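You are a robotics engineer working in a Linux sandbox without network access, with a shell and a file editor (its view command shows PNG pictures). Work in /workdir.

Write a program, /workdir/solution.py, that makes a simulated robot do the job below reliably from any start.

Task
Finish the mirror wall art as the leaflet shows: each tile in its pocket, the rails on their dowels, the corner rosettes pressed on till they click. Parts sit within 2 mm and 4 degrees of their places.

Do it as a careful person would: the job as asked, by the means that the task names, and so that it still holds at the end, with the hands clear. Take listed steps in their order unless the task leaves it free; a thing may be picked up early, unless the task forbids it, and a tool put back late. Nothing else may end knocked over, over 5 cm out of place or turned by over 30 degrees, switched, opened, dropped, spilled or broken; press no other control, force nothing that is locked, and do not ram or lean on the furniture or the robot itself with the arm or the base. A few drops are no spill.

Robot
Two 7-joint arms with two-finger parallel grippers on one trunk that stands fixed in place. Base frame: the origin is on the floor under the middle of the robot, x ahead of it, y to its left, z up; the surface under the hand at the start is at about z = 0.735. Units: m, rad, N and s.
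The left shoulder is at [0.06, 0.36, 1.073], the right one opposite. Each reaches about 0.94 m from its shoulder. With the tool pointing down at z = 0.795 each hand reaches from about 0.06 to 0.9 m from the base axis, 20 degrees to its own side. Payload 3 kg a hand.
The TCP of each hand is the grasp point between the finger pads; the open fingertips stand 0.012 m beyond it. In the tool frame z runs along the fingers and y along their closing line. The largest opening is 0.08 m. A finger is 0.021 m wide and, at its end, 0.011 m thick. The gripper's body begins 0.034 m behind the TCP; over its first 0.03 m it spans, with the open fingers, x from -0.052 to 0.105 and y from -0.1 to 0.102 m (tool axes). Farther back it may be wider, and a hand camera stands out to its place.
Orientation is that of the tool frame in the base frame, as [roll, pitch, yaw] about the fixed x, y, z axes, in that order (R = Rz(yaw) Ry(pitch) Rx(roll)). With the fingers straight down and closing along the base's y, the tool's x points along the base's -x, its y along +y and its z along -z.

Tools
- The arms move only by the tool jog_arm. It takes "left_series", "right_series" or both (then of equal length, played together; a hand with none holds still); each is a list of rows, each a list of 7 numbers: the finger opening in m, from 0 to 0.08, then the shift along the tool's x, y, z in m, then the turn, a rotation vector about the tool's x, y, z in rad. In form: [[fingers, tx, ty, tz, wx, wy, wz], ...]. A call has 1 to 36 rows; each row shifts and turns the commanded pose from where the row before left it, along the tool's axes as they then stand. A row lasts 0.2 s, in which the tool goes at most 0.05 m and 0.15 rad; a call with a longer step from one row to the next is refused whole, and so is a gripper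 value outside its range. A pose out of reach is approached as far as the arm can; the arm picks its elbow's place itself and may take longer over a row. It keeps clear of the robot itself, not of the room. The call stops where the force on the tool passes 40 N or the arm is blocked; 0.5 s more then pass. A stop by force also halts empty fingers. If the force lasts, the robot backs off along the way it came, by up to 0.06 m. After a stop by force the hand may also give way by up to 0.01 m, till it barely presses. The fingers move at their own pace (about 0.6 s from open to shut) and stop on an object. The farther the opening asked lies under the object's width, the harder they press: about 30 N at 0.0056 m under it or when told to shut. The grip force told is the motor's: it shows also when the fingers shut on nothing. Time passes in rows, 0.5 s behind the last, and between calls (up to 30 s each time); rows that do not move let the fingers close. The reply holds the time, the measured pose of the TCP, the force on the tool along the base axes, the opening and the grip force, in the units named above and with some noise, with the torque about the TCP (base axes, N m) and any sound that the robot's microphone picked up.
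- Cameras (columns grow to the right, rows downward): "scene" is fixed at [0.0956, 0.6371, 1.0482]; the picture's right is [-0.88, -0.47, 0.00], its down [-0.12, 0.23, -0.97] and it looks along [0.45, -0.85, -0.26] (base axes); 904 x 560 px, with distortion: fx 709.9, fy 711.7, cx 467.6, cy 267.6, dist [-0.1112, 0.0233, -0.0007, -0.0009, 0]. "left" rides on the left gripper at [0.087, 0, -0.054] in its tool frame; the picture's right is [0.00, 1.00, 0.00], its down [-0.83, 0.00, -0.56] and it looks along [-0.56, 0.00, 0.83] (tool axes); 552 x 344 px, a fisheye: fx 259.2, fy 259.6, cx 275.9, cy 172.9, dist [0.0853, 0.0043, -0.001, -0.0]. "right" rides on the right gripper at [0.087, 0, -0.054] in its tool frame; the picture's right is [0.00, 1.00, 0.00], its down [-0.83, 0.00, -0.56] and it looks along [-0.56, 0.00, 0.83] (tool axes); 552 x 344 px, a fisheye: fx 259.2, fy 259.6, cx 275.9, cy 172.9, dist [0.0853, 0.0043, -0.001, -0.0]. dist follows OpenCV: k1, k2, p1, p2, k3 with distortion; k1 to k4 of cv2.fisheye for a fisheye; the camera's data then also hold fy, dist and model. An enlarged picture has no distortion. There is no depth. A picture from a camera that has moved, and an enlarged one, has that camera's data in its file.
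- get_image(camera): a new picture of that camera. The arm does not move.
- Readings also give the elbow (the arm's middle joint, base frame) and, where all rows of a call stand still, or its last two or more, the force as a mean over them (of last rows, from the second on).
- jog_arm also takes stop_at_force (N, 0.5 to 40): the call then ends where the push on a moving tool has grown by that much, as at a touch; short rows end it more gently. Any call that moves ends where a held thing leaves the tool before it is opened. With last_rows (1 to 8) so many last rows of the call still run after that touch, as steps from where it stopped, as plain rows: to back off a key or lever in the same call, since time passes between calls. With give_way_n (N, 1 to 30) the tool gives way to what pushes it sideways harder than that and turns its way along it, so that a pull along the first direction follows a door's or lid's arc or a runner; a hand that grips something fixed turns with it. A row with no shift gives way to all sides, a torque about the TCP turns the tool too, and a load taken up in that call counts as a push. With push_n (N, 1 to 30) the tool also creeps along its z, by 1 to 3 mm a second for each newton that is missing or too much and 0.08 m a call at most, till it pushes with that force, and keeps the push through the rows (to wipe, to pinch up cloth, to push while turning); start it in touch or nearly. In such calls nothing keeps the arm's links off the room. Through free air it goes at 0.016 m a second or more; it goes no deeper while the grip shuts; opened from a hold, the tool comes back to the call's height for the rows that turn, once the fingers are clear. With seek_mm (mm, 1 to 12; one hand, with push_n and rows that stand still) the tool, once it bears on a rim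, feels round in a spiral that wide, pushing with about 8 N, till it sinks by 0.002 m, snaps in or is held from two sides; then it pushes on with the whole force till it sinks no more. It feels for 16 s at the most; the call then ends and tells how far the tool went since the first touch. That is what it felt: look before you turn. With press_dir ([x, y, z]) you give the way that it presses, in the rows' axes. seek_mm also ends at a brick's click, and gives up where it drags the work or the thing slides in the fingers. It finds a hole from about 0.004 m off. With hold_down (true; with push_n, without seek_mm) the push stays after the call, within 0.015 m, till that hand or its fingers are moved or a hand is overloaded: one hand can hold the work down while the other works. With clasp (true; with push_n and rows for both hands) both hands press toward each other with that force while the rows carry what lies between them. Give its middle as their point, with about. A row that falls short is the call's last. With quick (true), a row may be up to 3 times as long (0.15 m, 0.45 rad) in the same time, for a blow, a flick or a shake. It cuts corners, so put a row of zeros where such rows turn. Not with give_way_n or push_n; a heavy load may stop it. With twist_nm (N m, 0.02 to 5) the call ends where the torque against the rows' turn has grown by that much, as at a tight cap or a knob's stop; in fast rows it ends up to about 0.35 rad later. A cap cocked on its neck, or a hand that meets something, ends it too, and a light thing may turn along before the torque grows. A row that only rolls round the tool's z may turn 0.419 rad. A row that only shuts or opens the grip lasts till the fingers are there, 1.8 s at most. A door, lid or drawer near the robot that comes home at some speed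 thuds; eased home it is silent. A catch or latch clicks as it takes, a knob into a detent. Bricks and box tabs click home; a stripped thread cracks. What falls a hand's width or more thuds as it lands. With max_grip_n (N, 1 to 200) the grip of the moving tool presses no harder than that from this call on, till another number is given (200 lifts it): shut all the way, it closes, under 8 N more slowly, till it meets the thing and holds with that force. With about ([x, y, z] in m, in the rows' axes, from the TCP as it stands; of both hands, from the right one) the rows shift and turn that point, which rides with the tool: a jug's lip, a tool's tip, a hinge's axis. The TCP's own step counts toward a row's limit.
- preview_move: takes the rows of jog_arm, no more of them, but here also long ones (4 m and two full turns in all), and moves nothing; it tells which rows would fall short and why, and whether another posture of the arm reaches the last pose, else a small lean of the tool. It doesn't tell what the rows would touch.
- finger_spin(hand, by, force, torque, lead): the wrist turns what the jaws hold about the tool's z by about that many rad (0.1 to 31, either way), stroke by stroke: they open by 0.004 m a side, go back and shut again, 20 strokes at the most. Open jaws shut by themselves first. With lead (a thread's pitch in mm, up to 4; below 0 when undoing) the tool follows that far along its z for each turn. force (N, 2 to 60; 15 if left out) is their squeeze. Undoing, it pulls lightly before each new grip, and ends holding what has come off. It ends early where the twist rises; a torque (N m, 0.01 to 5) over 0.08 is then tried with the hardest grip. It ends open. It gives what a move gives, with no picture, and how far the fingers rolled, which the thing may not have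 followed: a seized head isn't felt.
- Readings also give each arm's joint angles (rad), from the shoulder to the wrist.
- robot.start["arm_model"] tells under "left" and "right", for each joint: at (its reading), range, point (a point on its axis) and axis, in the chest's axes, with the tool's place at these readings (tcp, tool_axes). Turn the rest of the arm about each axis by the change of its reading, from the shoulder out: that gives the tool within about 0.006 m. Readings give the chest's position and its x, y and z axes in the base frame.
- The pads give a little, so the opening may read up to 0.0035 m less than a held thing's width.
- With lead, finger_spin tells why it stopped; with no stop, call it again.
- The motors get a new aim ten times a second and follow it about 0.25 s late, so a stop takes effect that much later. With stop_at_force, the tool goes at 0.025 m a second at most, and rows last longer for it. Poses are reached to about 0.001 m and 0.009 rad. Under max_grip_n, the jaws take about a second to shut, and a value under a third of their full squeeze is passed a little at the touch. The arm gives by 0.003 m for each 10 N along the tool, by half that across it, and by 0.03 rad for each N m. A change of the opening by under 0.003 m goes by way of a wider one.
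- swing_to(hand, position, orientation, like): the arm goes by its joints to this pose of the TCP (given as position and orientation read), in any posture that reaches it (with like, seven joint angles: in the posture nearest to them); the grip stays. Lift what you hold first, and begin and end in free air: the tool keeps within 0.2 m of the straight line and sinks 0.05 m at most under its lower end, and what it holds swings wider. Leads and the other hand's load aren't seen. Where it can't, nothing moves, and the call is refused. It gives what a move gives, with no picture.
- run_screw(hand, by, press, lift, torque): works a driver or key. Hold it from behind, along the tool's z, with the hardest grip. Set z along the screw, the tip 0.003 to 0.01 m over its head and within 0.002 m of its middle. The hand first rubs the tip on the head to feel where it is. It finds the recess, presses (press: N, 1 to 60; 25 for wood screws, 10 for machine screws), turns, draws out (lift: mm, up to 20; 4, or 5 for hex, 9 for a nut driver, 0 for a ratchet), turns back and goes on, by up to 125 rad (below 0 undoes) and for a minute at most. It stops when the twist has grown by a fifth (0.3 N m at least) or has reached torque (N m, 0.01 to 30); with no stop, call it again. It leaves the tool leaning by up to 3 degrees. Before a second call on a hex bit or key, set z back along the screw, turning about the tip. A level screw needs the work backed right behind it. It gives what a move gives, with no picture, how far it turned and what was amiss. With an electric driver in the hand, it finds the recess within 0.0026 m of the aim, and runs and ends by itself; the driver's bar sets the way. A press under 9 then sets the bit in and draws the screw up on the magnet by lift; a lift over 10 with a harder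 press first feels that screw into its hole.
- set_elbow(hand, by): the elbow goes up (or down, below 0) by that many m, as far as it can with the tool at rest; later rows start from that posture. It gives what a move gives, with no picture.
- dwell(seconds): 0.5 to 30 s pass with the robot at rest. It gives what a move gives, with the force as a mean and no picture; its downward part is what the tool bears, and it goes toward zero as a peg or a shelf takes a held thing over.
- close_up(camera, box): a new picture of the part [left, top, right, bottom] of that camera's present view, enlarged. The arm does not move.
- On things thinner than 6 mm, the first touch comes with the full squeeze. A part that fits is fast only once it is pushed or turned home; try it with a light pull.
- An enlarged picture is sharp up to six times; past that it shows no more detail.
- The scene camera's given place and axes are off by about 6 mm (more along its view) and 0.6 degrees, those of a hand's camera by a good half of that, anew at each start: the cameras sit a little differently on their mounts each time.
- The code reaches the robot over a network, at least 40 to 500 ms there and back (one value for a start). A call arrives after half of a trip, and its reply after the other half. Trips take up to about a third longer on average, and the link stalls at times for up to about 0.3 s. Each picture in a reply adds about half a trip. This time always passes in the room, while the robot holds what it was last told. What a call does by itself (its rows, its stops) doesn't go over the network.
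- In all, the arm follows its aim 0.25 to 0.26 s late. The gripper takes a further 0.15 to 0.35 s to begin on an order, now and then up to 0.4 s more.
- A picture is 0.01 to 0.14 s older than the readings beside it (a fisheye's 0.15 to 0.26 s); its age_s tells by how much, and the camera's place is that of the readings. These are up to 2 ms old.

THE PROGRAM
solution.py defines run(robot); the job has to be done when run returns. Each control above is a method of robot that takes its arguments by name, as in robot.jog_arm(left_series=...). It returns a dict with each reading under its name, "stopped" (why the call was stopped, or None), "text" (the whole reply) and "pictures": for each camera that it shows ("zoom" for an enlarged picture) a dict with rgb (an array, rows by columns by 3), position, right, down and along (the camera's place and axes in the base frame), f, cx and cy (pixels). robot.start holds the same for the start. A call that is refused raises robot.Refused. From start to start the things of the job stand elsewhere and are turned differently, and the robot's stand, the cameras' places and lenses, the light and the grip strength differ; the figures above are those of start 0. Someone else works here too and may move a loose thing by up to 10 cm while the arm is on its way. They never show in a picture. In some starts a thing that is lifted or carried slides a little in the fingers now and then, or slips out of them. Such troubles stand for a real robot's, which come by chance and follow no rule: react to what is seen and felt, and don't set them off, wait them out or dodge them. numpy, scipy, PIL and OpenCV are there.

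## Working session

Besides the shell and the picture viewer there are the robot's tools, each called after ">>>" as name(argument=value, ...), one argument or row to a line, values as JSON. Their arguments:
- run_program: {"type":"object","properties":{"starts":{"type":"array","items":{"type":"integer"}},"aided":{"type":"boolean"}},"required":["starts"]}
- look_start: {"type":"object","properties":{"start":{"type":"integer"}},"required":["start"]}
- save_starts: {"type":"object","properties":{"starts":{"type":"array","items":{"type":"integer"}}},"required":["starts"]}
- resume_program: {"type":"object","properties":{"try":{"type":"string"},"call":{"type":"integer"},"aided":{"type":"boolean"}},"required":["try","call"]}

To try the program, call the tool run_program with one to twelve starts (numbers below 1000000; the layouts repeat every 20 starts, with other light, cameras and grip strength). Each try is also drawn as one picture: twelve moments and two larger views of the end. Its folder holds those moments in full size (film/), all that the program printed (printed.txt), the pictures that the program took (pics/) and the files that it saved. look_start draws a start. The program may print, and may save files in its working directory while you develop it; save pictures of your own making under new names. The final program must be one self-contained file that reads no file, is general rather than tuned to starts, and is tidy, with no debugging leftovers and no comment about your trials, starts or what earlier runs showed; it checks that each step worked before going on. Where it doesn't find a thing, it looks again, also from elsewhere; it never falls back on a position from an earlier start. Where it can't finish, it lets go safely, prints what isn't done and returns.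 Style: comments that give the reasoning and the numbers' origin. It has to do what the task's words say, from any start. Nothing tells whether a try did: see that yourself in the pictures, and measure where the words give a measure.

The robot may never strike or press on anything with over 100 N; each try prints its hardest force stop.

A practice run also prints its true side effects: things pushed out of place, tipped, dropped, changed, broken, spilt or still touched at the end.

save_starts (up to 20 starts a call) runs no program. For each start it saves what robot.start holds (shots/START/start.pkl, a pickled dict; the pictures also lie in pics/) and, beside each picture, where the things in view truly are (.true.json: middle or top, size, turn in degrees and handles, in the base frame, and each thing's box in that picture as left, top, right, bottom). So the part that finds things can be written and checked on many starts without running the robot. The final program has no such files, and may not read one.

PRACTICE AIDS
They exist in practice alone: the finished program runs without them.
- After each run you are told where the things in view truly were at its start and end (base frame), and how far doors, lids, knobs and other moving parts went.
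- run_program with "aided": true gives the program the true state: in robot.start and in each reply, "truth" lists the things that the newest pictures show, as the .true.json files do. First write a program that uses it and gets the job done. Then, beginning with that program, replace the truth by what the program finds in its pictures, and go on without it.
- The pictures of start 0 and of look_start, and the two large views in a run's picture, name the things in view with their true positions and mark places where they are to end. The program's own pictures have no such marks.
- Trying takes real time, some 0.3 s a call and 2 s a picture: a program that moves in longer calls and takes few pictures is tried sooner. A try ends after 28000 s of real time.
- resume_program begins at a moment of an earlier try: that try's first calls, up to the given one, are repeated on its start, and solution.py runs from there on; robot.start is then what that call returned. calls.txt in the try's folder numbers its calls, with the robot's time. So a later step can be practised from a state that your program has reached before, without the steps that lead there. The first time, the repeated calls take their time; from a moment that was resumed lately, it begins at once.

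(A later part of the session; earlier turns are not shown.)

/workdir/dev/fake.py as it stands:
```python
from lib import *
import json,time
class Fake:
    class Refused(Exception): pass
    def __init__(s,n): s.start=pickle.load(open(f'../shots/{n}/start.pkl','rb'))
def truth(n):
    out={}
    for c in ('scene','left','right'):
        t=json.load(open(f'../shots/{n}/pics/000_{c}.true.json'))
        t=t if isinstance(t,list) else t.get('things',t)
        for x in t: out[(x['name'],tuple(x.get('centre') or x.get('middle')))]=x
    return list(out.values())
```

```bash
cd /workdir; cat src/g_job.py
```

```text
# ---------------------------------------------------------------- the job

PARKING = {"left": (0.40, 0.45, 1.15), "right": (0.42, -0.4, 1.15)}   # high up, each on its own side
AMPLE = 0.025                                      # room for the links that covers the errors of the arm's model
PANEL_FOUND = 0.58                                 # the panel matches by 0.65 to 0.95, a wrong pose by 0.55 at most


def around(pose, half_x, half_y, z=0.0):
    """The corners of a patch to take a picture of."""
    return carry(pose, ring(rectangle(half_x, half_y), z))


class Job(Bench):
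    """The right hand sets all parts; the left only fetches what lies out of the right's reach."""

    def __init__(self, robot):
        self.left, self.right = Arm(robot, "left"), Arm(robot, "right")
        super().__init__([self.left.shoulder, self.right.shoulder])
        self.working, self.surveys = self.left, 0
        self.open_seat = None                      # a seat that has been worked on but not yet been checked

    # ---- getting about

    def turn_to(self, arm):
        """One arm works at a time; the other keeps out of its way."""
        if arm is not self.working:
            self.park(self.working)
            self.working = arm

    def prepare(self, arm, goal, onward=(), enough=AMPLE):
        """Gets the empty arm into a posture that leads to a goal and onward; returns whether there is one.

        The arm lets its elbow drift as it moves, and the wall may be only 0.28 m beside the shoulder.
        """
        self.turn_to(arm)
        way, stage = self.route(arm, arm.pose, goal), arm.stage(goal)
        leeway = self.leeway(arm, [*way, *onward]) if way else -1.0
        way = leeway < enough and self.route(arm, stage, goal)
        if way:
            postures = arm.postures(stage)
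            leeways = self.leeway(arm, [stage, *way, *onward], postures).clip(None, 2 * AMPLE)
            if leeways.max() > (leeway + 3 * MM if leeway > 0 else 0):
                self.follow(arm, arm.stage(arm.pose))
                arm.swing(stage, postures[leeways.argmax()])
                return True
        return leeway > 0

    def follow(self, arm, goal, rest=2):
        """Goes the route to a goal. If a link would come too near to something, the elbow is raised when the hand is up."""
        way = self.route(arm, arm.pose, goal, arm.load, arm.held)
        if not way:
            raise Trouble(f"the {arm.side} hand finds no way")
        if self.leeway(arm, way) < -5 * MM:
            arm.move(way[0])
            arm.raise_elbow()
        arm.move(*way, rest=rest)

    def travel(self, arm, goal, rest=2):
        self.turn_to(arm)
        if self.room is None:                      # nothing is known yet, but the hands start high above it all
            return arm.move(goal, rest=rest)
        if not arm.load and not self.prepare(arm, goal, enough=0.0):
            raise Trouble(f"the {arm.side} arm finds no way")
        self.follow(arm, goal, rest)

    def can_do(self, arm, goal, onward):
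        """Makes the arm ready to go to a goal and onward, if it can."""
        return bool(onward and self.prepare(arm, goal, onward) and arm.can_follow(self.route(arm, arm.pose, goal) + onward))

    def park(self, arm):
        self.travel(arm, hand_pose(PARKING[arm.side], 0))

    def look_at(self, pose, radius, skip, yaw=None):
        """A picture of the patch round a pose, if the hand gets there; with skip, from another place than before."""
        arm = self.right
        arm.grip, poses = OPEN, list(itertools.islice(self.vantages(arm, pose[:3, 3], radius, yaw), skip + 4))
        for vantage in poses[skip:] + poses[:skip]:
            if self.prepare(arm, vantage, enough=AMPLE / 2):
                self.travel(arm, vantage, rest=3)
                return arm.look(carry(pose, ring(circle(radius, 8), 0.01)))
        return None

    def look_at_panel(self, pose, radius, skip, yaw):
        view = self.look_at(pose, radius, skip, yaw)
        if view is None:
            raise Trouble("there is no place to look at the panel from")
        return view

    # ---- finding things

    def survey(self):
        """Looks over the whole table from six places, a little others each time, and finds all that is on it."""
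        arm, views = self.right, []
        arm.grip, off = OPEN, 0.025 * heading(2.4 * self.surveys) * bool(self.surveys)
        self.surveys += 1
        for x, pitch, ys in ((0.52, 0.1, (-0.41, -0.16, 0.14)), (0.38, 0.38, (0.14, -0.16, -0.41))):
            for y in ys:
                pose = hand_pose((0, 0, 0), 0, toward(np.pi, pitch))
                self.travel(arm, shifted(pose, off + (x, y, 1.16) - carry(pose, MOUNT[:3, 3])), rest=3)
                views.append(arm.look())
        self.room = Room(views)
        known, self.panel = self.panel, self.room.panel_guess()
        self.room.find_leaflets(self.panel)
        self.find_panel([self.panel, self.panel @ flat(0, 0, np.pi, 0)] + ([] if known is None else [known]))
        if arm.mount is MOUNT:
            self.calibrate()
            for view in views:
                view.mount = arm.mount
            self.room = Room(views)
        self.room.find_leaflets(self.panel)
        if self.open_seat:
            self.check()
        self.things = find_things(views, self.room, panel_with(self.filled), self.panel, self.wanted())

    def wanted(self):
        return [shape for shape in SHAPES if any(seat.shape is shape and seat not in self.filled for seat in SEATS)]

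    def find_panel(self, guesses):
        """Its outline is the same when turned by a half; only the pockets tell which way round it lies."""
        for skip in range(3):
            view = self.look_at_panel(self.panel, 0.17, skip, 0.0)
            spread = sliding(0.01, 0.05, 0.01, 0.02) if self.right.mount is MOUNT else sliding(0.01, 0.05)
            pose, match = max((fit_pose(view, panel_with(self.filled), guess, spread, sliding(0.015, 0.04, 1.6 * spread[2]))
                               for guess in guesses), key=lambda fit: fit[1])
            if match > PANEL_FOUND:
                self.panel = flat(*pose[:2, 3], yaw_of(pose))
                return
        raise Trouble("the panel is not found")

    def calibrate(self):
        """Finds how the camera really sits on the right hand, from views of the panel at several yaws and pitches."""
        arm, sightings = self.right, []
        for yaw, pitch, distance in ((1.57, 0.1, 0.26), (0, 0.1, 0.22), (0, 0.55, 0.3), (-1.3, 0.45, 0.26)):
            self.travel(arm, camera_pose(self.panel[:3, 3] + UP * 0.02, distance, yaw, pitch), rest=4)
            view = arm.look(around(self.panel, 0.135, 0.1, 0.02))
            pose, match = fit_pose(view, PANEL, self.panel, sliding(0.01, 0.05, 0.01, 0.02), sliding(0.015, 0.03, 0.016))
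            if match > PANEL_FOUND:
                sightings.append((view, pose))
        mount, panel, error = calibrate(sightings, self.panel)
        if len(sightings) < 3 or error > 0.6:      # good views agree within 0.2 pixels
            raise Trouble("the views of the panel do not agree")
        arm.mount, self.panel = mount, panel

    def track_panel(self, view, covers=()):
        """The panel is light and slides under a part that is led in, so each picture of it corrects its pose."""
        pose, match = fit_pose(view, panel_with(self.filled), self.panel, sliding(2 * MM, 0.01), sliding(4 * MM, 0.015),
                               view.fingers() + list(covers))
        if match < PANEL_FOUND - 0.12:             # from so near, few of its edges are in sight, and those in shadow
            raise Trouble("the panel has moved")
        self.panel = pose

    def inspect(self, thing):
        """Settles by a close look what a thing is and where it stands."""
        shapes = [shape for shape in self.wanted() if (shape.kind == "rail") == thing.is_rail]
        spot = thing.pose[:3, 3] if thing.match > GOOD else np.array([*thing.spot[:2], TABLE])
        view = self.look_at(frame(spot), (0.14 if thing.is_rail else 0.06) + thing.doubt / 2, thing.looks)
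        if view is None:
            guesses = []
        elif thing.is_rail:
            guesses = identify(view, shapes, spot, 0.028 + thing.doubt, yaw_of(thing.pose), 0.12 + 6 * thing.doubt)
        else:
            guesses = identify(view, shapes, spot, 0.014 + thing.doubt)
        thing.looks += 1
        if guesses and guesses[0][0] > GOOD:
            thing.guesses, (thing.match, thing.shape, pose) = guesses, guesses[0]
            thing.stands_at(pose)
            thing.settled = len(guesses) < 2 or thing.match > guesses[1][0] + 0.05 or thing.looks > 2
        elif thing.looks > 1 and thing.match > GOOD + 0.1:
            raise Trouble(f"the {thing.shape.name} has been moved")
        elif thing.looks > 1:
            thing.guesses, thing.shape, thing.settled = [], None, True

    def candidates(self, seats):
        """The things that belong in these seats, one by one. Rails lie in a row toward the wall and go from its open end."""
        needed, left = [seat.shape for seat in seats], list(self.things)
        rails = needed[0].kind == "rail"

        def promise(thing):
            if thing.settled or thing.is_rail != rails:
                return thing.match * (thing.shape in needed)
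            # Glare may have hidden a thing's shape, but nothing that lies among our parts is left out.
            guesses = [match - 2 * (thing.match - match) for match, shape, _ in thing.guesses if shape in needed]
            return max([match for match in guesses if match > GOOD - 0.1] + [0.01 / apart(thing.spot, self.panel[:3, 3])])

        while needed and any(map(promise, left)):
            thing = max(filter(promise, left), key=lambda thing: min(promise(thing), GOOD) + 0.01 * (thing.spot[1] if rails else promise(thing)))
            if thing.settled:
                left.remove(thing)
                needed.remove(thing.shape)
                yield thing
            else:
                self.inspect(thing)

    # ---- handling

    def rehearse(self, arm, thing, ways):
        """The first of the best few ways that the arm can really follow; the arm is made ready for it."""
        for way in itertools.islice(ways, 12):
            pick = thing.pose @ way[1]
            if self.can_do(arm, pick, self.route(arm, pick, way[3] @ way[1], thing, inverse(way[1]))):
                return way
        return None

    def take(self, arm, thing, grip, opening):
        shape, arm.grip = thing.shape, opening
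        self.travel(arm, shifted(thing.pose @ grip, UP * HOVER), rest=3)
        view = arm.look(around(thing.pose, min(shape.radius, 0.07) + 0.015, 0.045, 0.01))
        # From here a rail's ends are out of sight, so the close look's value along it stands.
        free = np.array([shape.kind != "rail", 1, arm is self.left, 0, 0, bool(shape.period) / shape.radius])
        doubt = 4 * MM if arm is self.right else 9 * MM
        pose, match = fit_pose(view, shape, thing.pose, doubt / 2 * free, doubt * free)
        if match < GOOD:
            raise Trouble(f"the {shape.name} has been moved")
        pose = pose if arm is self.right else thing.pose           # the left camera's true mount is not known
        thing.stands_at(pose)
        arm.move(shifted(pose @ grip, UP * (HOVER - 8 * MM)))
        arm.settle(shifted(pose @ grip, UP * (HOVER - 8 * MM)))
        if arm.lower(HOVER - 8 * MM, 6, 3 * MM):
            raise Trouble(f"something is in the way of the fingers at the {shape.name}")
        arm.settle(pose @ grip)
        arm.fingers(0)
        if abs(arm.opening - shape.width + 1.5 * MM) > 2.5 * MM:   # the pads give about 1.5 mm
            raise Trouble(f"the fingers have missed the {shape.name}")
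        # The fingers centre the part between them and square it; along them it stays where it stood.
        arm.load, arm.held = thing, inverse(grip)
        arm.held[[0, 2], 3] = (inverse(arm.pose) @ pose)[[0, 2], 3]

    def look_in_hand(self, arm, touched=False):
        """A picture past the held part; corrects the part's pose if it has slid between the pads.

        One picture tells a slide along the fingers poorly from a slide across them, so the height
        is freed only if the part has clearly moved, and stays as it is if a touch has given it.
        """
        shape, view = arm.load.shape, arm.look()
        square = flat(0, 0, 0 if shape.period else yaw_and_lean(inverse(arm.held))[0], 0)      # x along the pads
        pose, along = view.tool @ arm.held @ square, shape.name != "long rail"                 # its ends are out of sight
        fit, match = fit_pose(view, shape, pose, [2 * MM * along, 0.2 * MM, 0, 0, 0, 0.003], [3 * MM * along, 0, 0, 0, 0, 0])
        if touched or apart(fit[:3, 3], pose[:3, 3]) > 0.8 * MM or match < 0.7:
            free = np.array([along, 0, not touched, 0, 15, 0])
            slid, better = fit_pose(view, shape, pose, 3 * MM * free + [0, 0.2 * MM, 0.5 * MM, 0, 0, 0.003], 8 * MM * free)
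            fit = slid if better > match + 0.03 else fit
        arm.held = inverse(view.tool) @ fit @ inverse(square)
        return view

    def let_go(self, arm):
        """Opens by 2 mm a side, which is what the next row of tiles leaves, and rises."""
        arm.load = None
        arm.fingers(arm.opening + 5.5 * MM)
        arm.move(shifted(arm.pose, UP * HOVER), step=0.015, rest=1)

    def set_down(self, arm, goal):
        """Stands the held thing on the table."""
        self.travel(arm, shifted(goal @ inverse(arm.held), UP * 0.02))
        arm.lower(0.026, 4, 3 * MM)
        arm.load.moved_to(goal, 5 * MM)
        self.let_go(arm)

    def drag(self, arm, thing, tool, opening, shift):
        arm.grip = opening
        self.travel(arm, shifted(tool, UP * 0.015))
        arm.settle(shifted(tool, UP * 0.015))
        if opening:
            arm.lower(0.015, 3)
            arm.jog(arm.rows([shifted(arm.pose, shift)], 4 * MM), stop_at_force=12)
            arm.move(shifted(arm.pose, -0.05 * shift), step=4 * MM, rest=1)       # off the rail, not to lift its edge
        elif arm.lower(0.02, 2) and abs(arm.position[2] - tool[2, 3]) < 4 * MM:
            # The arm's steps make the push waver by 3 N, so it takes about 10 N to keep a steady hold.
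            start, down = arm.pose, [float(value) for value in -arm.pose[2, :3]]
            arm.jog(arm.rows([start] * 4 + [shifted(start, shift)], 4 * MM), push_n=10, press_dir=down)
        else:
            raise Trouble(f"the fingers have missed the {thing.shape.name}")
        thing.moved_to(shifted(thing.pose, shift / 2), np.linalg.norm(shift) / 2)      # the fingers may have slid off
        arm.move(shifted(arm.pose, UP * 0.02), step=5 * MM)

    def bring_near(self, thing):
        """Moves a thing that can't go straight to its seat, by a grasp or else by a pull; returns whether it could."""
        for arm in (self.right, self.left):
            way = self.rehearse(arm, thing, self.onto_table(arm, self.right, thing))
            if way:
                self.take(arm, thing, *way[1:3])
                self.set_down(arm, way[3])
                return True
            for tool, opening, shift in itertools.islice(self.drags(arm, self.right, thing), 30):
                if self.can_do(arm, tool, [shifted(tool, shift), shifted(tool, shift + UP * 0.05)]):
                    self.drag(arm, thing, tool, opening, shift)
                    return True
        return False

    def insert(self, seat, goal):
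        """Leads the held part into its seat and lets go. Its bevel takes up 2 mm; where that is not
        enough, the touch gives its true height, and a new picture then gives its place."""
        arm, shape, entry = self.right, seat.shape, ENTRY[seat.shape.kind]
        place, arm.clicked = inverse(self.panel) @ goal, False
        self.travel(arm, shifted(goal @ inverse(arm.held), UP * (CRUISE - 0.01 - goal[2, 3])), rest=3)
        view = self.look_in_hand(arm)
        self.track_panel(view, [shape.hull.at(view.tool @ arm.held)])
        self.open_seat = seat
        for x, y in ((0, 0), (0, 0), (2, 0), (-2, 0), (0, 1.5), (0, -1.5), (4, 0), (-4, 0), (6.5, 0), (-6.5, 0)):
            goal = self.panel @ place
            above = goal @ flat(x * MM, y * MM, 0, entry + 2.5 * MM) @ inverse(arm.held)
            if not arm.jog(arm.rows([above], 5 * MM), stop_at_force=6):
                arm.settle(above)
            elif arm.position[2] > above[2, 3] + 5 * MM:
                raise Trouble(f"something lies on the seat of the {shape.name}")
            if self.push_home(seat, goal):
                return self.let_go(arm)
            # It rests on the rim, the dowels or the stud, sunk in by about half its bevel.
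            rests = arm.pose @ arm.held
            arm.held = inverse(arm.pose) @ shifted(rests, UP * (goal[2, 3] + entry - 0.8 * MM - rests[2, 3]))
            arm.move(shifted(arm.pose, UP * 8 * MM), step=4 * MM, rest=3)
            view = self.look_in_hand(arm, touched=True)
            self.track_panel(view, [shape.hull.at(view.tool @ arm.held)])
        raise Trouble(f"the {shape.name} does not go in")

    def push_home(self, seat, goal):
        """Lowers the held part with a light hand; returns whether it went in."""
        arm, entry = self.right, ENTRY[seat.shape.kind]

        def left():
            return (arm.pose @ arm.held)[2, 3] - goal[2, 3]

        # A bevel that leads the part aside may stop the first, lightest push.
        for force in (4, 7):
            if left() > 1.2 * MM:
                arm.lower(left() + (0.5 * MM if seat.shape.kind != "rosette" else 0), force)
        if seat.shape.kind == "rosette":           # it clicks at about 6 N, 1 mm above its seat
            for force in (12, 20, 30):
                if left() < entry / 2 and not arm.clicked:
                    arm.lower(left() + force * 0.3 * MM, force)
            return left() < entry / 2
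        return left() < 0.4 * entry or self.sits(arm.look(), seat)

    def sits(self, view, seat):
        """Whether the picture shows the part in its seat. One that rides high looks shifted by nearly as much."""
        shape, pose = seat.shape, self.panel @ seat.pose
        covers = view.fingers() + [solid.at(self.panel) for solid in panel_with(set(self.filled) - {seat}).solids]
        swing = bool(shape.period) / shape.radius
        fit, match = fit_pose(view, shape, pose, sliding(2 * MM, 2 * MM * swing), sliding(4 * MM, 3 * MM * swing), covers)
        return match > GOOD and np.linalg.norm(carry(fit, shape.corners) - carry(pose, shape.corners), axis=1).max() < 1.7 * MM

    def check(self):
        """Looks at the seat last worked on, a rail's from the side; returns whether its part is in it."""
        arm, seat, shape = self.right, self.open_seat, self.open_seat.shape
        for skip in range(3):
            pose = self.panel @ seat.pose
            yaw = wrap(2 * yaw_of(pose) + np.pi) / 2 if shape.kind == "rail" else yaw_and_lean(arm.pose)[0]
            view = self.look_at_panel(pose, max(0.09, shape.radius + 0.02), skip, yaw)
            self.track_panel(view, [shape.hull.at(pose)])
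            if self.sits(view, seat):
                self.filled.append(seat)
                break
        self.open_seat = None
        return seat in self.filled

    def mount_next(self):
        """Puts one more part of the leaflet's present step in place, or else brings one nearer."""
        empty, awkward = [seat for seat in SEATS if seat not in self.filled], []
        for thing in self.candidates([seat for seat in empty if seat.step == empty[0].step]):
            way = self.rehearse(self.right, thing, self.onto_seats(self.right, thing, thing.pose))
            if way:
                return self.mount(thing, *way[1:])
            awkward.append(thing)
        if not any(self.bring_near(thing) for thing in awkward):
            raise Trouble(f"no part for step {empty[0].step} is " + ("within reach" if awkward else "found"))

    def mount(self, thing, grip, opening, goal, seat):
        self.take(self.right, thing, grip, opening)
        self.insert(seat, goal)
        self.things.remove(thing)
        if not self.check():
            raise Trouble(f"the {seat.shape.name} is not in its seat")

    def free_hands(self):
        """Stands what a hand holds back where it came from, and takes the hand up."""
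        arm = self.working
        if arm.load:
            self.set_down(arm, arm.load.pose)
        if arm.position[2] < CRUISE + 0.03:
            arm.grip = max(arm.grip, arm.opening + 5.5 * MM) if arm.opening > 5 * MM else arm.grip
            arm.fingers(arm.grip)
            arm.move(shifted(arm.pose, UP * 0.05), step=0.01)

    def work(self):
        """Follows the leaflet step by step. After any trouble the table is surveyed anew."""
        known, setbacks = False, 0
        while len(self.filled) < len(SEATS) and setbacks < 12:
            try:
                if not known:
                    self.free_hands()
                    self.survey()
                    known = True
                else:
                    done = len(self.filled)
                    self.mount_next()
                    setbacks = 0 if len(self.filled) > done else setbacks + 1
            except Trouble as trouble:
                print(f"Looking again: {trouble}.")
                known, setbacks = False, setbacks + 2


def run(robot):
    job = Job(robot)
    try:
        job.work()
    except robot.Refused as refusal:
        print("The robot refused a call:", refusal)
    try:
        job.free_hands()
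        job.park(job.working)
    except (Trouble, robot.Refused) as trouble:
        print("While clearing the hands:", trouble)
    missing = [seat.shape.name for seat in SEATS if seat not in job.filled]
    print("Not done: " + ", ".join(missing) if missing else "The wall art is finished.")
```

```bash
cd /workdir; cat src/d_survey.py; cat dev/kin2.py; cat dev/st2.py
```

```text
# ---------------------------------------------------------------- the table and what is on it

CELL = 1.5 * MM                                    # about one pixel of an overview
PLAN = np.stack(np.meshgrid(np.arange(0.1, 1.1, CELL), np.arange(-0.85, 0.55, CELL), [TABLE], indexing="ij"), -1)[:, :, 0]
LEAFLET = (0.42, 0.125, 0.29, 0.22)                # width, set-back and height of the top, depth of the foot
GOOD = 0.53                                        # a part's own shape matches by 0.6 to 0.95, foreign things by under 0.5
TALLEST = 40 * MM                                  # nothing loose on the table is higher than a rosette


def blue_level(views):
    """The ratio of blue to red that parts the blue table from the warm room, for this camera and light."""
    blue = np.concatenate([(view.logs[..., 2] - view.logs[..., 0]).ravel() for view in views]).clip(-0.35, 0.5)
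    level = 0.0
    for _ in range(10):
        level = (blue[blue > level].mean() + blue[blue <= level].mean()) / 2
    return level


def bare_table(view, level):
    """Which pixels show the bare table. Black and silver are nearly neutral, so they are
    told by their difference from the table around them."""
    logs = view.logs
    bare = logs[..., 2] - logs[..., 0] > level
    for _ in range(2):
        weight = bare.astype(np.float32)
        around = cv2.blur(logs * weight[..., None], (61, 61)) / (cv2.blur(weight, (61, 61))[..., None] + 1e-6)
        off = logs - around
        bare &= (off[..., 2] - off[..., 0] > -0.09) & (np.abs(off.mean(2)) < 0.4)
    return bare


def silhouette(view, points):
    """The pixels that the hull of these points covers."""
    mask = np.zeros(view.rgb.shape[:2], np.uint8)
    pixels = view.project(points).clip(-1e4, 1e4)
    return cv2.fillConvexPoly(mask, cv2.convexHull(np.rint(pixels).astype(np.int32)), 1) > 0


def in_sight(view):
    """The pixels that the fingers leave free."""
    return ~np.any([silhouette(view, solid.corners) for solid in view.fingers()], 0)


def lay_flat(view, mask):
    """A mask of pixels as a mask on the plan of the table."""
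    return cv2.remap(mask.astype(np.uint8), view.project(PLAN).astype(np.float32), None, cv2.INTER_NEAREST) > 0


class Room:
    """The table's edges, the wall at its right end and the leaflets, from a set of overviews."""

    def __init__(self, views):
        self.level = blue_level(views)
        seen = np.any([lay_flat(view, in_sight(view)) for view in views], 0)
        bare = np.any([lay_flat(view, in_sight(view) & bare_table(view, self.level)) for view in views], 0)
        labels, _ = ndimage.label(cv2.morphologyEx(bare.astype(np.uint8), cv2.MORPH_OPEN, np.ones((3, 3))))
        sizes = np.bincount(labels[labels > 0])
        table = labels == sizes.argmax()
        # Parts hide the table's edges in places, so the outermost rows and columns count.
        self.front = np.percentile(PLAN[table.argmax(0)[table.any(0)], 0, 0], 30) - CELL / 2
        self.end = np.percentile(PLAN[0, table.argmax(1)[table.any(1)], 1], 25) - CELL / 2
        self.top = (PLAN[..., 0] > self.front) & (PLAN[..., 1] > self.end)
        self.bare, self.seen = bare & self.top, seen
        self.wall = block((-1, 2), (-2, self.end - 2 * MM), (0, 2))       # the table stands 2 mm off it
        self.slab = block((-1, 2), (-2, 2), (0, TABLE))
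        # Where a thing may be stood: on the table, 25 mm from its edges and from all that is out of sight.
        table = cv2.morphologyEx(table.astype(np.uint8), cv2.MORPH_CLOSE, np.ones((61, 61)))
        self.inland = cv2.erode(table, np.ones((33, 33))) > 0
        self.leaflets = []

    def panel_guess(self):
        """Where a covered patch of the panel's size has bare table all round it."""
        covered = cv2.resize(np.where(self.seen & self.top, 1.0 - 2 * self.bare, 0).astype(np.float32), None,
                             fx=0.5, fy=0.5, interpolation=cv2.INTER_AREA)
        axis = np.arange(-70, 71) * 2 * CELL
        spots = np.stack(np.meshgrid(axis, axis, [TABLE], indexing="ij"), -1)[:, :, 0]
        best = -np.inf, None
        for yaw in np.radians(np.arange(-180, 0, 3)):
            out = (np.abs(carry(inverse(flat(0, 0, yaw)), spots)[..., :2]) - np.array(BASE[:2]) * MM).max(-1)
            inner, rim = out < 0, (out > 3 * MM) & (out < 18 * MM)
            scores = cv2.filter2D(covered, -1, (inner / inner.sum() - rim / rim.sum()).astype(np.float32),
                                  borderType=cv2.BORDER_CONSTANT)
            row, column = np.unravel_index(scores.argmax(), scores.shape)
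            if scores.max() > best[0]:
                best = scores.max(), flat(*PLAN[2 * row, 2 * column, :2] + CELL / 2, yaw)
        return best[1]

    def find_leaflets(self, panel):
        """A leaflet's lower edge is a long straight line with bare table before it and none behind it."""
        depth = int(0.06 / CELL)
        covered = ~self.bare & self.seen & ~near_panel(panel, PLAN, 0.03)
        behind = ndimage.minimum_filter1d(covered | ~self.seen, depth, axis=0, origin=-(depth // 2))
        points = PLAN[1:][behind[1:] & covered[1:] & self.bare[:-1]]
        self.leaflets, (width, back, height, foot) = [], LEAFLET
        while len(points):
            votes = []
            for yaw in np.radians(np.arange(-25, 25, 0.25)):
                offsets = np.sort(points @ heading(yaw))
                counts = np.searchsorted(offsets, offsets + 3 * CELL) - np.arange(len(offsets))
                votes.append((counts.max(), yaw, offsets[counts.argmax()] + 1.5 * CELL))
            count, yaw, offset = max(votes)
            if count * CELL < 0.08:
                break
            edge = flat(*(offset * heading(yaw))[:2], yaw)
            local = carry(inverse(edge), points)
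            on_line = np.flatnonzero(np.abs(local[:, 0]) < 3 * CELL)
            on_line = on_line[local[on_line, 1].argsort()]
            run = max(np.split(on_line, np.flatnonzero(np.diff(local[on_line, 1]) > 0.05) + 1), key=len)
            ends = local[run[[0, -1]], 1]
            points = np.delete(points, run, 0)
            if len(run) * CELL < 0.08:
                continue
            # What is missing of its width lies at the end that is out of sight, or else at either.
            hidden = np.array([not self.has(self.seen, carry(edge, (0, end + side * 0.02, 0)))
                               for end, side in zip(ends, (-1, 1))])
            missing = max(0.0, width - (ends[1] - ends[0]))
            ends += np.array([-1, 1]) * (missing * hidden if hidden.any() else min(missing, 0.04))
            corners = [(x, y, z) for y in ends for x, z in ((-2 * MM, 0), (back, height), (foot, height), (foot, 0))]
            self.leaflets.append(Solid(carry(edge, corners)))

    @staticmethod
    def has(mask, points):
        """Looks points up in a mask on the plan."""
        cells = np.rint((np.asarray(points)[..., :2] - PLAN[0, 0, :2]) / CELL).astype(int)
        cells = cells.clip(0, np.array(mask.shape) - 1)
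        return mask[cells[..., 0], cells[..., 1]]


def near_panel(panel, points, margin):
    return (np.abs(carry(inverse(panel), points)[..., :2]) < np.array(BASE[:2]) * MM + margin).all(-1)


class Thing:
    """Something loose. Its shape is a guess until a close look has settled it; None is no part of ours."""

    def __init__(self, guesses, solid=None):
        self.guesses, self.settled, self.looks, self.doubt = guesses, False, 0, 0.0
        self.match, self.shape, self.pose = guesses[0] if guesses else (0.0, None, None)
        self.solid = solid or self.shape.hull.at(self.pose)

    @property
    def spot(self):
        return self.solid.corners.mean(0)

    @property
    def is_rail(self):
        return self.shape is not None and self.shape.kind == "rail"

    def stands_at(self, pose):
        self.pose, self.solid, self.doubt = pose, self.shape.hull.at(pose), 0.0

    def moved_to(self, pose, doubt):
        """It is sure to be there within the doubt, but needs a new look."""
        self.stands_at(pose)
        self.settled, self.looks, self.doubt, self.match = False, 0, doubt, 1.0
        self.guesses = [(1.0, self.shape, pose)]


def colour_odds(view, shape, pose):
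    """What the colour takes off a match. The mirror tops may show anything, so it counts only mildly."""
    logs, corners = view.logs, carry(pose, shape.corners)
    inner = silhouette(view, corners)
    around = silhouette(view, corners.mean(0) + 1.8 * (corners - corners.mean(0))) & ~inner
    if inner.sum() < 20 or around.sum() < 20 or np.median(view.rgb[inner, 1]) > 220:      # glare has no colour
        return 0.0
    off = logs[inner] - np.median(logs[around], 0)
    gold = np.clip((-np.percentile(off[:, 2] - off[:, 0], 10) - 0.45) / 0.2, 0, 1)
    dark = np.clip((-np.percentile(off.mean(1), 35) - 0.1) / 0.4, 0, 1)
    return {"gold": 0.15 * (1 - gold), "black": 0.15 * gold + 0.08 * (1 - dark),
            "silver": 0.15 * gold + 0.08 * dark}[shape.colour]


def identify(view, shapes, spot, radius, yaw=0.0, swing=np.pi):
    """The likeliest shapes and poses of the thing near a spot, as (match, shape, pose)."""
    found = []
    for _, group in itertools.groupby(shapes, lambda shape: shape.kind):
        found += search(view, list(group), spot, radius, yaw, swing)
    # A short rail's edges fit a long rail as well, but a long one's fit a short rail only by two thirds.
    return sorted([(match - colour_odds(view, shape, pose) + 0.1 * (shape.name == "long rail"), shape, pose)
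                   for match, shape, pose in found], key=lambda item: -item[0])


def find_things(views, room, model, panel, shapes):
    """Explains every patch of the overviews that is not bare table, the best seen first."""
    patches = []
    for view in views:
        spots = view.on_level(np.indices(view.rgb.shape[1::-1]).T, TABLE)
        free = in_sight(view) & (spots[..., 0] > room.front + 2 * MM) & (spots[..., 1] > room.end + 2 * MM)
        for solid in room.leaflets + [solid.at(panel) for solid in model.solids]:
            free &= ~ndimage.binary_dilation(silhouette(view, solid.corners), iterations=3)
        mask = ndimage.binary_fill_holes(free & ~bare_table(view, room.level))
        mask = cv2.morphologyEx(mask.astype(np.uint8), cv2.MORPH_OPEN, np.ones((5, 5)))
        labels, count = ndimage.label(mask)
        cut = ndimage.binary_dilation(~in_sight(view), iterations=3, border_value=1)
        for label in range(1, count + 1):
            patch = labels == label
            slant = apart(spots[patch].mean(0), view.camera[:3, 3])
            patches.append((slant + (patch & cut).any(), view, patch))
    things = []
    for _, view, patch in sorted(patches, key=lambda item: item[0]):
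        for _ in range(4):
            for thing in things:
                if view.inside(view.project(thing.spot), -150):
                    outline = silhouette(view, thing.solid.corners)
                    patch = patch & (cv2.dilate(outline.astype(np.uint8), np.ones((9, 9))) == 0)
            labels, count = ndimage.label(cv2.morphologyEx(patch.astype(np.uint8), cv2.MORPH_OPEN, np.ones((7, 7))))
            if not count:
                break
            largest = labels == np.bincount(labels[labels > 0]).argmax()
            if largest.sum() * ((view.camera[2, 3] - TABLE) / view.f) ** 2 < 250 * MM ** 2:   # under half the least tile
                break
            things.append(explain(view, largest, shapes))
    return things


def explain(view, patch, shapes):
    """The thing that makes a patch of pixels, or the best part of it."""
    points = view.on_level(np.argwhere(patch)[:, ::-1], TABLE + 10 * MM)
    middle, (_, axes) = points.mean(0), np.linalg.eigh(np.cov(points[:, :2].T))
    width, length = np.ptp(points[:, :2] @ axes, axis=0)
    rails = [shape for shape in shapes if shape.kind == "rail"]
    if length > 0.12 and rails:
        extra = max(0.0, width - 0.03)             # two rails may have run together
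        guesses = identify(view, rails, middle, 12 * MM + extra / 2, np.arctan2(*axes[::-1, 1]), 0.06 + extra / length)
    else:
        radius = min(10 * MM + max(0.0, length - 0.07) / 2, 0.04)
        guesses = identify(view, [shape for shape in shapes if shape.kind != "rail"], middle, radius)

    def overlap(shape, pose):
        outline = silhouette(view, carry(pose, shape.corners))
        return (outline & patch).sum() / (outline | patch).sum()

    # The other kit's parts match some edges of ours, but not their whole outline.
    guesses = sorted([(match - 0.5 * max(0.0, 0.75 - overlap(shape, pose)), shape, pose)
                      for match, shape, pose in guesses], key=lambda item: -item[0])
    return Thing(guesses, None if guesses and guesses[0][0] > GOOD else column(points, TABLE, TABLE + TALLEST))

"offline kinematic run of the job on the surveyed layouts"
from st2 import *
from fake import truth
import _lib as L,time,io
NAMES={x.name:x for x in SHAPES}
class Bot:
    class Refused(Exception): pass
    def __init__(s,n):
        s.start=pickle.load(open(rundir(n)+'/start.pkl','rb')); s.out=[]; s.worst=1; s.hand=1; s.swings=0; s.raises=0
    def reply(s):
        r=dict(stopped=None)
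        for a in (s.j.left,s.j.right):
            p=s.pose[a.side]; r.update({a.side+'_position':p[:3,3],a.side+'_orientation':Rotation.from_matrix(p[:3,:3]).as_euler('xyz'),a.side+'_grip_width':a.load.shape.width if a.load else a.grip,a.side+'_joint angles':s.q[a.side][0]})
        return r
    def jog_arm(s,**k):
        side='left' if 'left_series' in k else 'right'; a=getattr(s.j,side); poses=[s.pose[side]]
        for row in k[side+'_series']: poses.append(poses[-1]@nudge(np.array(row[1:])))
        lw=a.linkage.play(s.q[side],poses,s.j.obstacles(a.load))[0]
        for p in poses: s.q[side]=a.linkage.step(a.linkage.step(s.q[side],p),p)
        s.pose[side]=poses[-1]
        body=HAND+([a.load.shape.hull.at(a.held)] if a.load else [])
        h=min(clearance([b.at(p) for b in body],s.j.fixtures(),.02) for p in poses)
        if lw<0 or h<0.003: s.out.append(f'  !! {side} leeway {lw:.3f} hand {h:.3f} to {poses[-1][:3,3].round(2)} q {s.q[side][0].round(1)} load {a.load and a.load.shape.name}')
        s.worst=min(s.worst,lw); return s.reply()
    def swing_to(s,hand,position,orientation,like):
        s.q[hand]=np.array([like]); s.pose[hand]=frame(position,Rotation.from_euler('xyz',orientation).as_matrix()); s.swings+=1; return s.reply()
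    def set_elbow(s,hand,by):
        a=getattr(s.j,hand); q=s.q[hand]; p=s.pose[hand]; s.raises+=1
        for _ in range(30):
            c=np.vstack([q+d*np.array([-1,0,1,0,1,0,0]) for d in (0,.08,-.08)]); c=a.linkage.step(a.linkage.step(c,p),p); q=c[[a.linkage.place(c)[1][:,3,2].argmax()]]
        s.q[hand]=q; s.out.append('  raise elbow'); return s.reply()
    def preview_move(s,**k):
        if len(list(k.values())[0])>36: s.out.append('  preview too long'); raise s.Refused()
        return {}
def build(n):
    s=state(n); b=Bot(n); j=b.j=KJob(b); j.bot=b
    j.panel=s['panel']; j.room=r=Room.__new__(Room); j.working=j.right
    for k,v in s['room'].items(): setattr(r,k,np.unpackbits(v)[:PLAN.shape[0]*PLAN.shape[1]].reshape(PLAN.shape[:2])>0 if getattr(v,'dtype',0)==np.uint8 else v)
    r.wall=Solid(s['wall']); r.slab=block((-1,2),(-2,2),(0,TABLE)); r.leaflets=[Solid(c) for c in s['leaflets']]
    tr=[t for t in truth(n)]; done=set()
    for g,c,settled,looks,m,name,pose in s['things']:
        t=Thing([(a,NAMES[b_],p) for a,b_,p in g],Solid(c)); t.match,t.shape,t.pose=m,NAMES.get(name),pose
        near=min(tr,key=lambda x:apart(x['centre'],t.spot))
        if not(settled and name):
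            if apart(near['centre'],t.spot)<0.011 and 'panel' not in near['name']:
                sh=min(SHAPES,key=lambda x:abs(np.ptp(x.corners[:,0])-near['size'][0])+abs(x.width-near['size'][1])+(x.kind=='tile' and x.colour not in near['name']))
                t=Thing([(0.8,sh,flat(*near['centre'][:2],np.radians(near['yaw'])))])
            elif name=='rosette' and m>0.55: pass
            else: t.shape=None; t.guesses=[]; t.settled=True
        j.things.append(t)
    for a in (j.left,j.right): a.read(s[a.side]['reply']); a.mount=MOUNT.copy()
    b.q={a.side:a.joints[None] for a in (j.left,j.right)}; b.pose={a.side:a.pose for a in (j.left,j.right)}
    return j
Arm.look=lambda self,points=None:1
class KJob(Job):
    def survey(s): pass
    def inspect(s,t):
        v=s.look_at(t.pose,(0.14 if t.is_rail else 0.06)+t.doubt/2,0); t.settled=True; t.doubt=0
        if v is None: s.bot.out.append(f'  !! no vantage {t.shape.name} {t.spot.round(2)}')
    def take(s,arm,t,grip,opening):
        arm.grip=opening; s.travel(arm,shifted(t.pose@grip,UP*HOVER)); arm.move(t.pose@grip); arm.load,arm.held=t,inverse(grip)
        s.note=f"{t.shape.name} {t.spot[:2].round(2)} lean {np.linalg.norm(yaw_and_lean(arm.pose)[1]):.2f} open {(opening-t.shape.width)*1e3:.0f}"
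    def insert(s,seat,goal):
        a=s.right; s.travel(a,goal@inverse(a.held)); a.load=None; a.move(shifted(a.pose,UP*HOVER)); s.open_seat=seat
        if 'lean 0.00 open 12' not in s.note: s.bot.out.append(f'  {s.note} -> seat{SEATS.index(seat)}')
    def track_panel(s,*a): pass
    def sits(s,*a): return True
    def set_down(s,arm,goal):
        s.travel(arm,goal@inverse(arm.held)); arm.load.moved_to(goal,0); arm.load=None; arm.move(shifted(arm.pose,UP*HOVER)); s.bot.out.append(f'  FERRY {arm.side} {s.note} -> {goal[:2,3].round(2)}')
    def drag(s,arm,t,tool,opening,shift):
        arm.grip=opening; s.travel(arm,tool); arm.move(shifted(tool,shift)); arm.move(shifted(arm.pose,UP*.02))
        real=shift if opening or not t.is_rail else shift*min(1,0.011/abs(shift@t.pose[:3,1]))
        s.bot.out.append(f"  DRAG {arm.side} {t.shape.name} {t.spot[:2].round(3)} wall {(t.spot[1]-s.room.end+.002)*1e3:.0f} {'hook' if opening else 'press'} lean {np.linalg.norm(yaw_and_lean(tool)[1]):.2f} shift {(shift[:2]*1e3).round()}")
        t.moved_to(shifted(t.pose,real),0)
def one(n):
    j=build(n); t=time.process_time(); slow=0
    try:
        for k in range(40):
            if len(j.filled)==len(SEATS): break
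            t0=time.process_time(); j.mount_next(); slow=max(slow,time.process_time()-t0)
        j.park(j.working)
    except Trouble as e: j.bot.out.append(f'  TROUBLE {e}')
    return '\n'.join([f'L{n} filled {len(j.filled)} worst {j.bot.worst:.3f} swings {j.bot.swings} cpu {time.process_time()-t:.0f} slowest {slow:.0f}']+j.bot.out)
if __name__=='__main__':
    from multiprocessing import Pool
    for r in Pool(2).imap(one,[int(a) for a in sys.argv[1:]] or range(20)): print(r,flush=True)
from lib import *
import lib,glob
def rundir(n): return sorted(glob.glob(f'/workdir/runs/02[789]_start{n}'))[-1]
def state(n): return pickle.load(open(rundir(n)+'/state.pkl','rb'))
def plan(z,scale=480,title=''):
    im=np.full((int(.95*scale),int(1.3*scale),3),255,np.uint8)
    def px(p): p=np.atleast_2d(p); return np.rint(np.c_[(0.55-p[:,1])*scale,(1.05-p[:,0])*scale]).astype(np.int32)
    un=lambda a:np.unpackbits(a)[:PLAN.shape[0]*PLAN.shape[1]].reshape(PLAN.shape[:2])>0
    for m,c in ((z['room']['bare'],(235,235,235)),(z['room']['inland'],(255,230,200))):
        q=px(PLAN[un(m)]).clip(0,[im.shape[1]-1,im.shape[0]-1]); im[q[:,1],q[:,0]]=c
    for l in z['leaflets']: cv2.polylines(im,[cv2.convexHull(px(l))],True,(0,0,255),1)
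    cv2.polylines(im,[px(carry(z['panel'],ring(rectangle(.149,.109),0)))],True,(0,0,0),1)
    cv2.line(im,*map(tuple,px([[0,z['room']['end']],[1.1,z['room']['end']]])),(0,0,0),2)
    cv2.line(im,*map(tuple,px([[z['room']['front'],-1],[z['room']['front'],1]])),(0,0,0),1)
    for g,c,settled,looks,m,name,pose in z['things']:
        cv2.polylines(im,[cv2.convexHull(px(c))],True,(0,140,0) if settled and name else (200,0,200),1)
    cv2.putText(im,title,(5,20),0,.7,(0,0,0),2)
    return im
if __name__=='__main__':
    ns=[int(a) for a in sys.argv[1:]]
    ims=[plan(state(n),title=str(n)) for n in ns]
    cv2.imwrite('o.png',np.vstack([np.hstack(ims[k:k+3]) for k in range(0,len(ims),3)]))
```

```bash
cd /workdir; cat dev/trace.py; cat dev/mkd.sh dev/lg.sh; cat dev/xrails.py; cat dev/ed.py
```

```text
# ======== development tracing (not part of the final program)
import pickle,time
_T=[0.0]; _N=[0]; _C=[0]
def _f(x):
    if isinstance(x,np.ndarray): return (np.r_[x[:3,3]*1e3,np.degrees(yaw_of(x))].round(1).tolist() if x.shape==(4,4) else x.round(3).tolist())
    if isinstance(x,(float,np.floating)): return round(float(x),3)
    if isinstance(x,Thing): return f"<{x.shape and x.shape.name} {x.match:.2f} {x.spot[:2].round(3).tolist()}>"
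    if isinstance(x,Seat): return f"seat{SEATS.index(x)}"
    if isinstance(x,Shape): return x.name
    if isinstance(x,Arm): return x.side
    if isinstance(x,View): return f"v{x.n}"
    if isinstance(x,Model): return 'panel'
    if isinstance(x,(list,tuple)): return [_f(y) for y in x[:7]]
    if isinstance(x,Solid): return 's'
    return x
def log(*a):
    with open('log.txt','a') as f: print(f"{_T[0]:.0f}s c{_C[0]}",*[_f(x) for x in a],file=f)
def six(T): return np.r_[T[:3,3]*1e3,np.degrees(turn_of(T))].round(1).tolist()
_look=Arm.look
def look(self,points=None):
    v=_look(self,points); _N[0]+=1; v.n=_N[0]; _C[0]+=1
    pickle.dump(dict(rgb=cv2.imencode('.png',v.rgb.astype(np.uint8))[1],f=v.f,cx=v.centre[0]+.5,cy=v.centre[1]+.5,tool=v.tool,mount=v.mount,opening=v.opening,held=self.held if self.load else None,panel=_J[0].panel,filled=[SEATS.index(s) for s in _J[0].filled]),open(f'v{v.n}.pkl','wb'))
    return v
Arm.look=look
_read=Arm.read
def read(self,reply):
    _read(self,reply); _T[0]=reply['time']; self.reply=reply
    if reply.get('truth'): _TR[0]=reply['truth']
    if reply is not self.robot.start: _C[0]+=1
    if reply.get('stopped') and 'changed by as much' not in reply['stopped']: log('   STOP',reply['stopped'][:150],self.pose,self.opening)
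    with open('joints.txt','a') as f: print(_C[0],round(_T[0]),self.side,_f(self.pose),reply[self.side+'_joint angles'],reply[self.side+'_elbow'],file=f)
    if reply.get('heard'): log('   heard',reply['heard'])
_TR=[None]
Arm.read=read
_cf=Arm.can_follow
def can_follow(self,goals):
    r=_cf(self,goals); _C[0]+=1
    if not r:
        try: why=self.robot.preview_move(**{self.side+'_series':self.rows(goals,0.3,1.0)})['text'][:300]
        except Exception as e: why=str(e)
        log('   cannot follow',self.side,len(self.rows(goals,.3,1.)),why.replace('\n',' '))
    return r
Arm.can_follow=can_follow
_lower=Arm.lower
def lower(self,depth,force,step=MM):
    z=self.position[2]; r=_lower(self,depth,force,step); log('    lower',round(depth*1e3,1),force,'->',r,round((z-self.position[2])*1e3,1),self.reply[self.side+'_ft_force']); return r
Arm.lower=lower
_fit=fit_pose; _Q=[0]
def fit_pose(view,model,pose,*a,**k):
    p,m=_fit(view,model,pose,*a,**k)
    if not _Q[0]: log('    fit',view,model,m,six(inverse(pose)@p))
    return p,m
_search=search
def search(*a,**k):
    _Q[0]+=1
    try: return _search(*a,**k)
    finally: _Q[0]-=1
_J=[None]
def _wrap(name,before=True,after=None):
    old=getattr(Job,name)
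    def new(self,*a,**k):
        _J[0]=self
        if before: log(name,*a)
        try: r=old(self,*a,**k)
        except Trouble as t:
            if name in('mount_next','survey','free_hands'): log('TROUBLE',str(t))
            raise
        if after: after(self,r,*a)
        return r
    setattr(Job,name,new)
def _dump(j,r):
    log(' room',j.room.front,j.room.end,len(j.room.leaflets),j.panel,' '.join(_f(t) for t in j.things if t.match>0.4),len(j.things))
    pickle.dump(dict(panel=j.panel,end=j.room.end,inland=np.packbits(j.room.inland),leaflets=[l.corners for l in j.room.leaflets],things=[([(m,s.name,p) for m,s,p in t.guesses],t.solid.corners) for t in j.things]),open(f'survey{j.surveys}.pkl','wb'))
_wrap('survey',after=_dump); _wrap('mount_next',False); _wrap('free_hands',False)
_wrap('inspect',False,lambda j,r,t:log(' inspect',f'v{_N[0]}',t,t.settled,t.pose if t.pose is not None else '',[(round(float(m),2),s.name) for m,s,_ in t.guesses[1:2]]))
_wrap('calibrate',False,lambda j,r:log(' mount',six(inverse(MOUNT)@j.right.mount)))
_wrap('take',after=lambda j,r,arm,*a:log('  held',six(arm.held)[:3],'lean',np.linalg.norm(yaw_and_lean(arm.pose)[1]),arm.opening,arm.reply[arm.side+'_grip_force']))
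_wrap('push_home',False,lambda j,r,seat,goal:log('  push',r,six(inverse(goal)@j.right.pose@j.right.held)))
_wrap('check',False,lambda j,r:log('  check',j.filled[-1:],r))
for _n in ('insert','set_down','drag','bring_near'): _wrap(_n)

def _state(j):
    def arm(a): return dict(mount=None if a.mount is MOUNT else a.mount,offset=a.offset,reply={k:v for k,v in a.reply.items() if k!='pictures'},grip=a.grip)
    r=j.room
    return dict(start={k:v for k,v in j.right.robot.start.items()},panel=j.panel,filled=[SEATS.index(s) for s in j.filled],surveys=j.surveys,working=j.working.side,
        left=arm(j.left),right=arm(j.right),room={k:(np.packbits(v) if getattr(v,'dtype',0)==bool else v) for k,v in r.__dict__.items() if k not in('wall','slab','leaflets')},
        leaflets=[l.corners for l in r.leaflets],wall=r.wall.corners,
        things=[([(m,s.name,p) for m,s,p in t.guesses],t.solid.corners,t.settled,t.looks,t.match,t.shape and t.shape.name,t.pose) for t in j.things],c=_C[0],n=_N[0])
_mn=Job.mount_next
def _mount_next(self):
    s=_state(self)
    if not os.path.exists('start.pkl'): pickle.dump(s['start'],open('start.pkl','wb'))
    del s['start']; pickle.dump(s,open(f'state{_C[0]}.pkl','wb')); log('state',len(self.filled))
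    return _mn(self)
import os
Job.mount_next=_mount_next
class _Proxy:
    def __init__(s,r,start): s.__dict__.update(_r=r,start=start)
    def __getattr__(s,k): return getattr(s._r,k)
def _restore(robot,path):
    s=pickle.load(open(path,'rb')); start=pickle.load(open(os.path.dirname(path)+'/start.pkl','rb'))
    j=Job(_Proxy(robot,start)); _J[0]=j; names={x.name:x for x in SHAPES}
    j.panel,j.filled,j.surveys,j.working=s['panel'],[SEATS[i] for i in s['filled']],s['surveys'],getattr(j,s['working'])
    for a in (j.left,j.right):
        z=s[a.side]; a.mount=MOUNT if z['mount'] is None else z['mount']; a.read(z['reply']); a.grip=z['grip']
    j.room=r=Room.__new__(Room)
    for k,v in s['room'].items(): setattr(r,k,np.unpackbits(v)[:PLAN.shape[0]*PLAN.shape[1]].reshape(PLAN.shape[:2])>0 if getattr(v,'dtype',0)==np.uint8 else v)
    r.wall=Solid(s['wall']); r.slab=block((-1,2),(-2,2),(0,TABLE)); r.leaflets=[Solid(c) for c in s['leaflets']]
    for g,c,settled,looks,m,name,pose in s['things']:
        t=Thing([(a,names[b],p) for a,b,p in g],Solid(c)); t.settled,t.looks,t.match,t.shape,t.pose=settled,looks,m,names.get(name),pose; j.things.append(t)
    _C[0],_N[0]=s['c'],s['n']
    pickle.dump(start,open('start.pkl','wb'))
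    return j
_sw=Arm.swing
def swing(self,stage,posture):
    q=self.joints; _sw(self,stage,posture); log('   swing',np.round(q,1).tolist(),'->',np.round(self.joints,1).tolist(),'off',np.abs(self.joints-posture).max())
Arm.swing=swing
_re=Arm.raise_elbow
def raise_elbow(self):
    q=self.joints; _re(self); log('   RAISE ELBOW',np.round(q,1).tolist(),'->',np.round(self.joints,1).tolist())
Arm.raise_elbow=raise_elbow
_fo=Job.follow
_lw=Job.leeway; _LW=[1]
def leeway(self,arm,way,postures=None):
    r=_lw(self,arm,way,postures); _LW[0]=np.max(r); return r
Job.leeway=leeway
def follow(self,arm,goal,rest=2):
    _fo(self,arm,goal,rest)
    if _LW[0]<0.003: log('   follow leeway',_LW[0],arm.joints.round(1),'miss',np.linalg.norm(arm.position-goal[:3,3])*1e3)
Job.follow=follow
#!/bin/bash
# development build: program + tracing (+ optional extra file)
cat /workdir/src/[a-y]_*.py /workdir/dev/trace.py ${1:+/workdir/dev/$1.py} > /workdir/solution.py && python3 -c "import ast;ast.parse(open('/workdir/solution.py').read())"
#!/bin/bash
# short log of the runs with this prefix
for d in /workdir/runs/$1*; do echo == $(basename $d); grep -v "fit \|lower\|state\|mount\|held\| room \|insert\|inspect\|check .* True\|heard snap" $d/log.txt | cut -c1-${2:-170}; done
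SEATS[:]=[s for s in SEATS if s.step>=5]
_drag=Job.drag
def drag(self,arm,thing,tool,opening,shift):
    def truth():
        r=arm.robot.get_image(camera='scene'); c=[t for t in r.get('truth',[]) if thing.shape.kind in t['name']]
        t=min(c,key=lambda t:apart(t['centre'],thing.spot)); return t['centre'],t['yaw'],t['tilt']
    log('lean',np.linalg.norm(yaw_and_lean(tool)[1]),self.margin(hand_solids(tool,opening),self.obstacles(thing))*1e3,truth()); _drag(self,arm,thing,tool,opening,shift); log('  dragged',truth())
Job.drag=drag
def rep(path,*pairs):
    path='/workdir/src/'+path; s=open(path).read()
    for a,b in zip(pairs[::2],pairs[1::2]):
        assert s.count(a)==1,(s.count(a),a)
        s=s.replace(a,b)
    open(path,'w').write(s)
def cut(path,a,b,new):
    "replace from the start of a up to the start of b (b None: to the end)"
    path='/workdir/src/'+path; s=open(path).read()
    assert s.count(a)==1,(s.count(a),a)
    i=s.index(a); k=len(s) if b is None else s.index(b,i+1)
    open(path,'w').write(s[:i]+new+s[k:])
```

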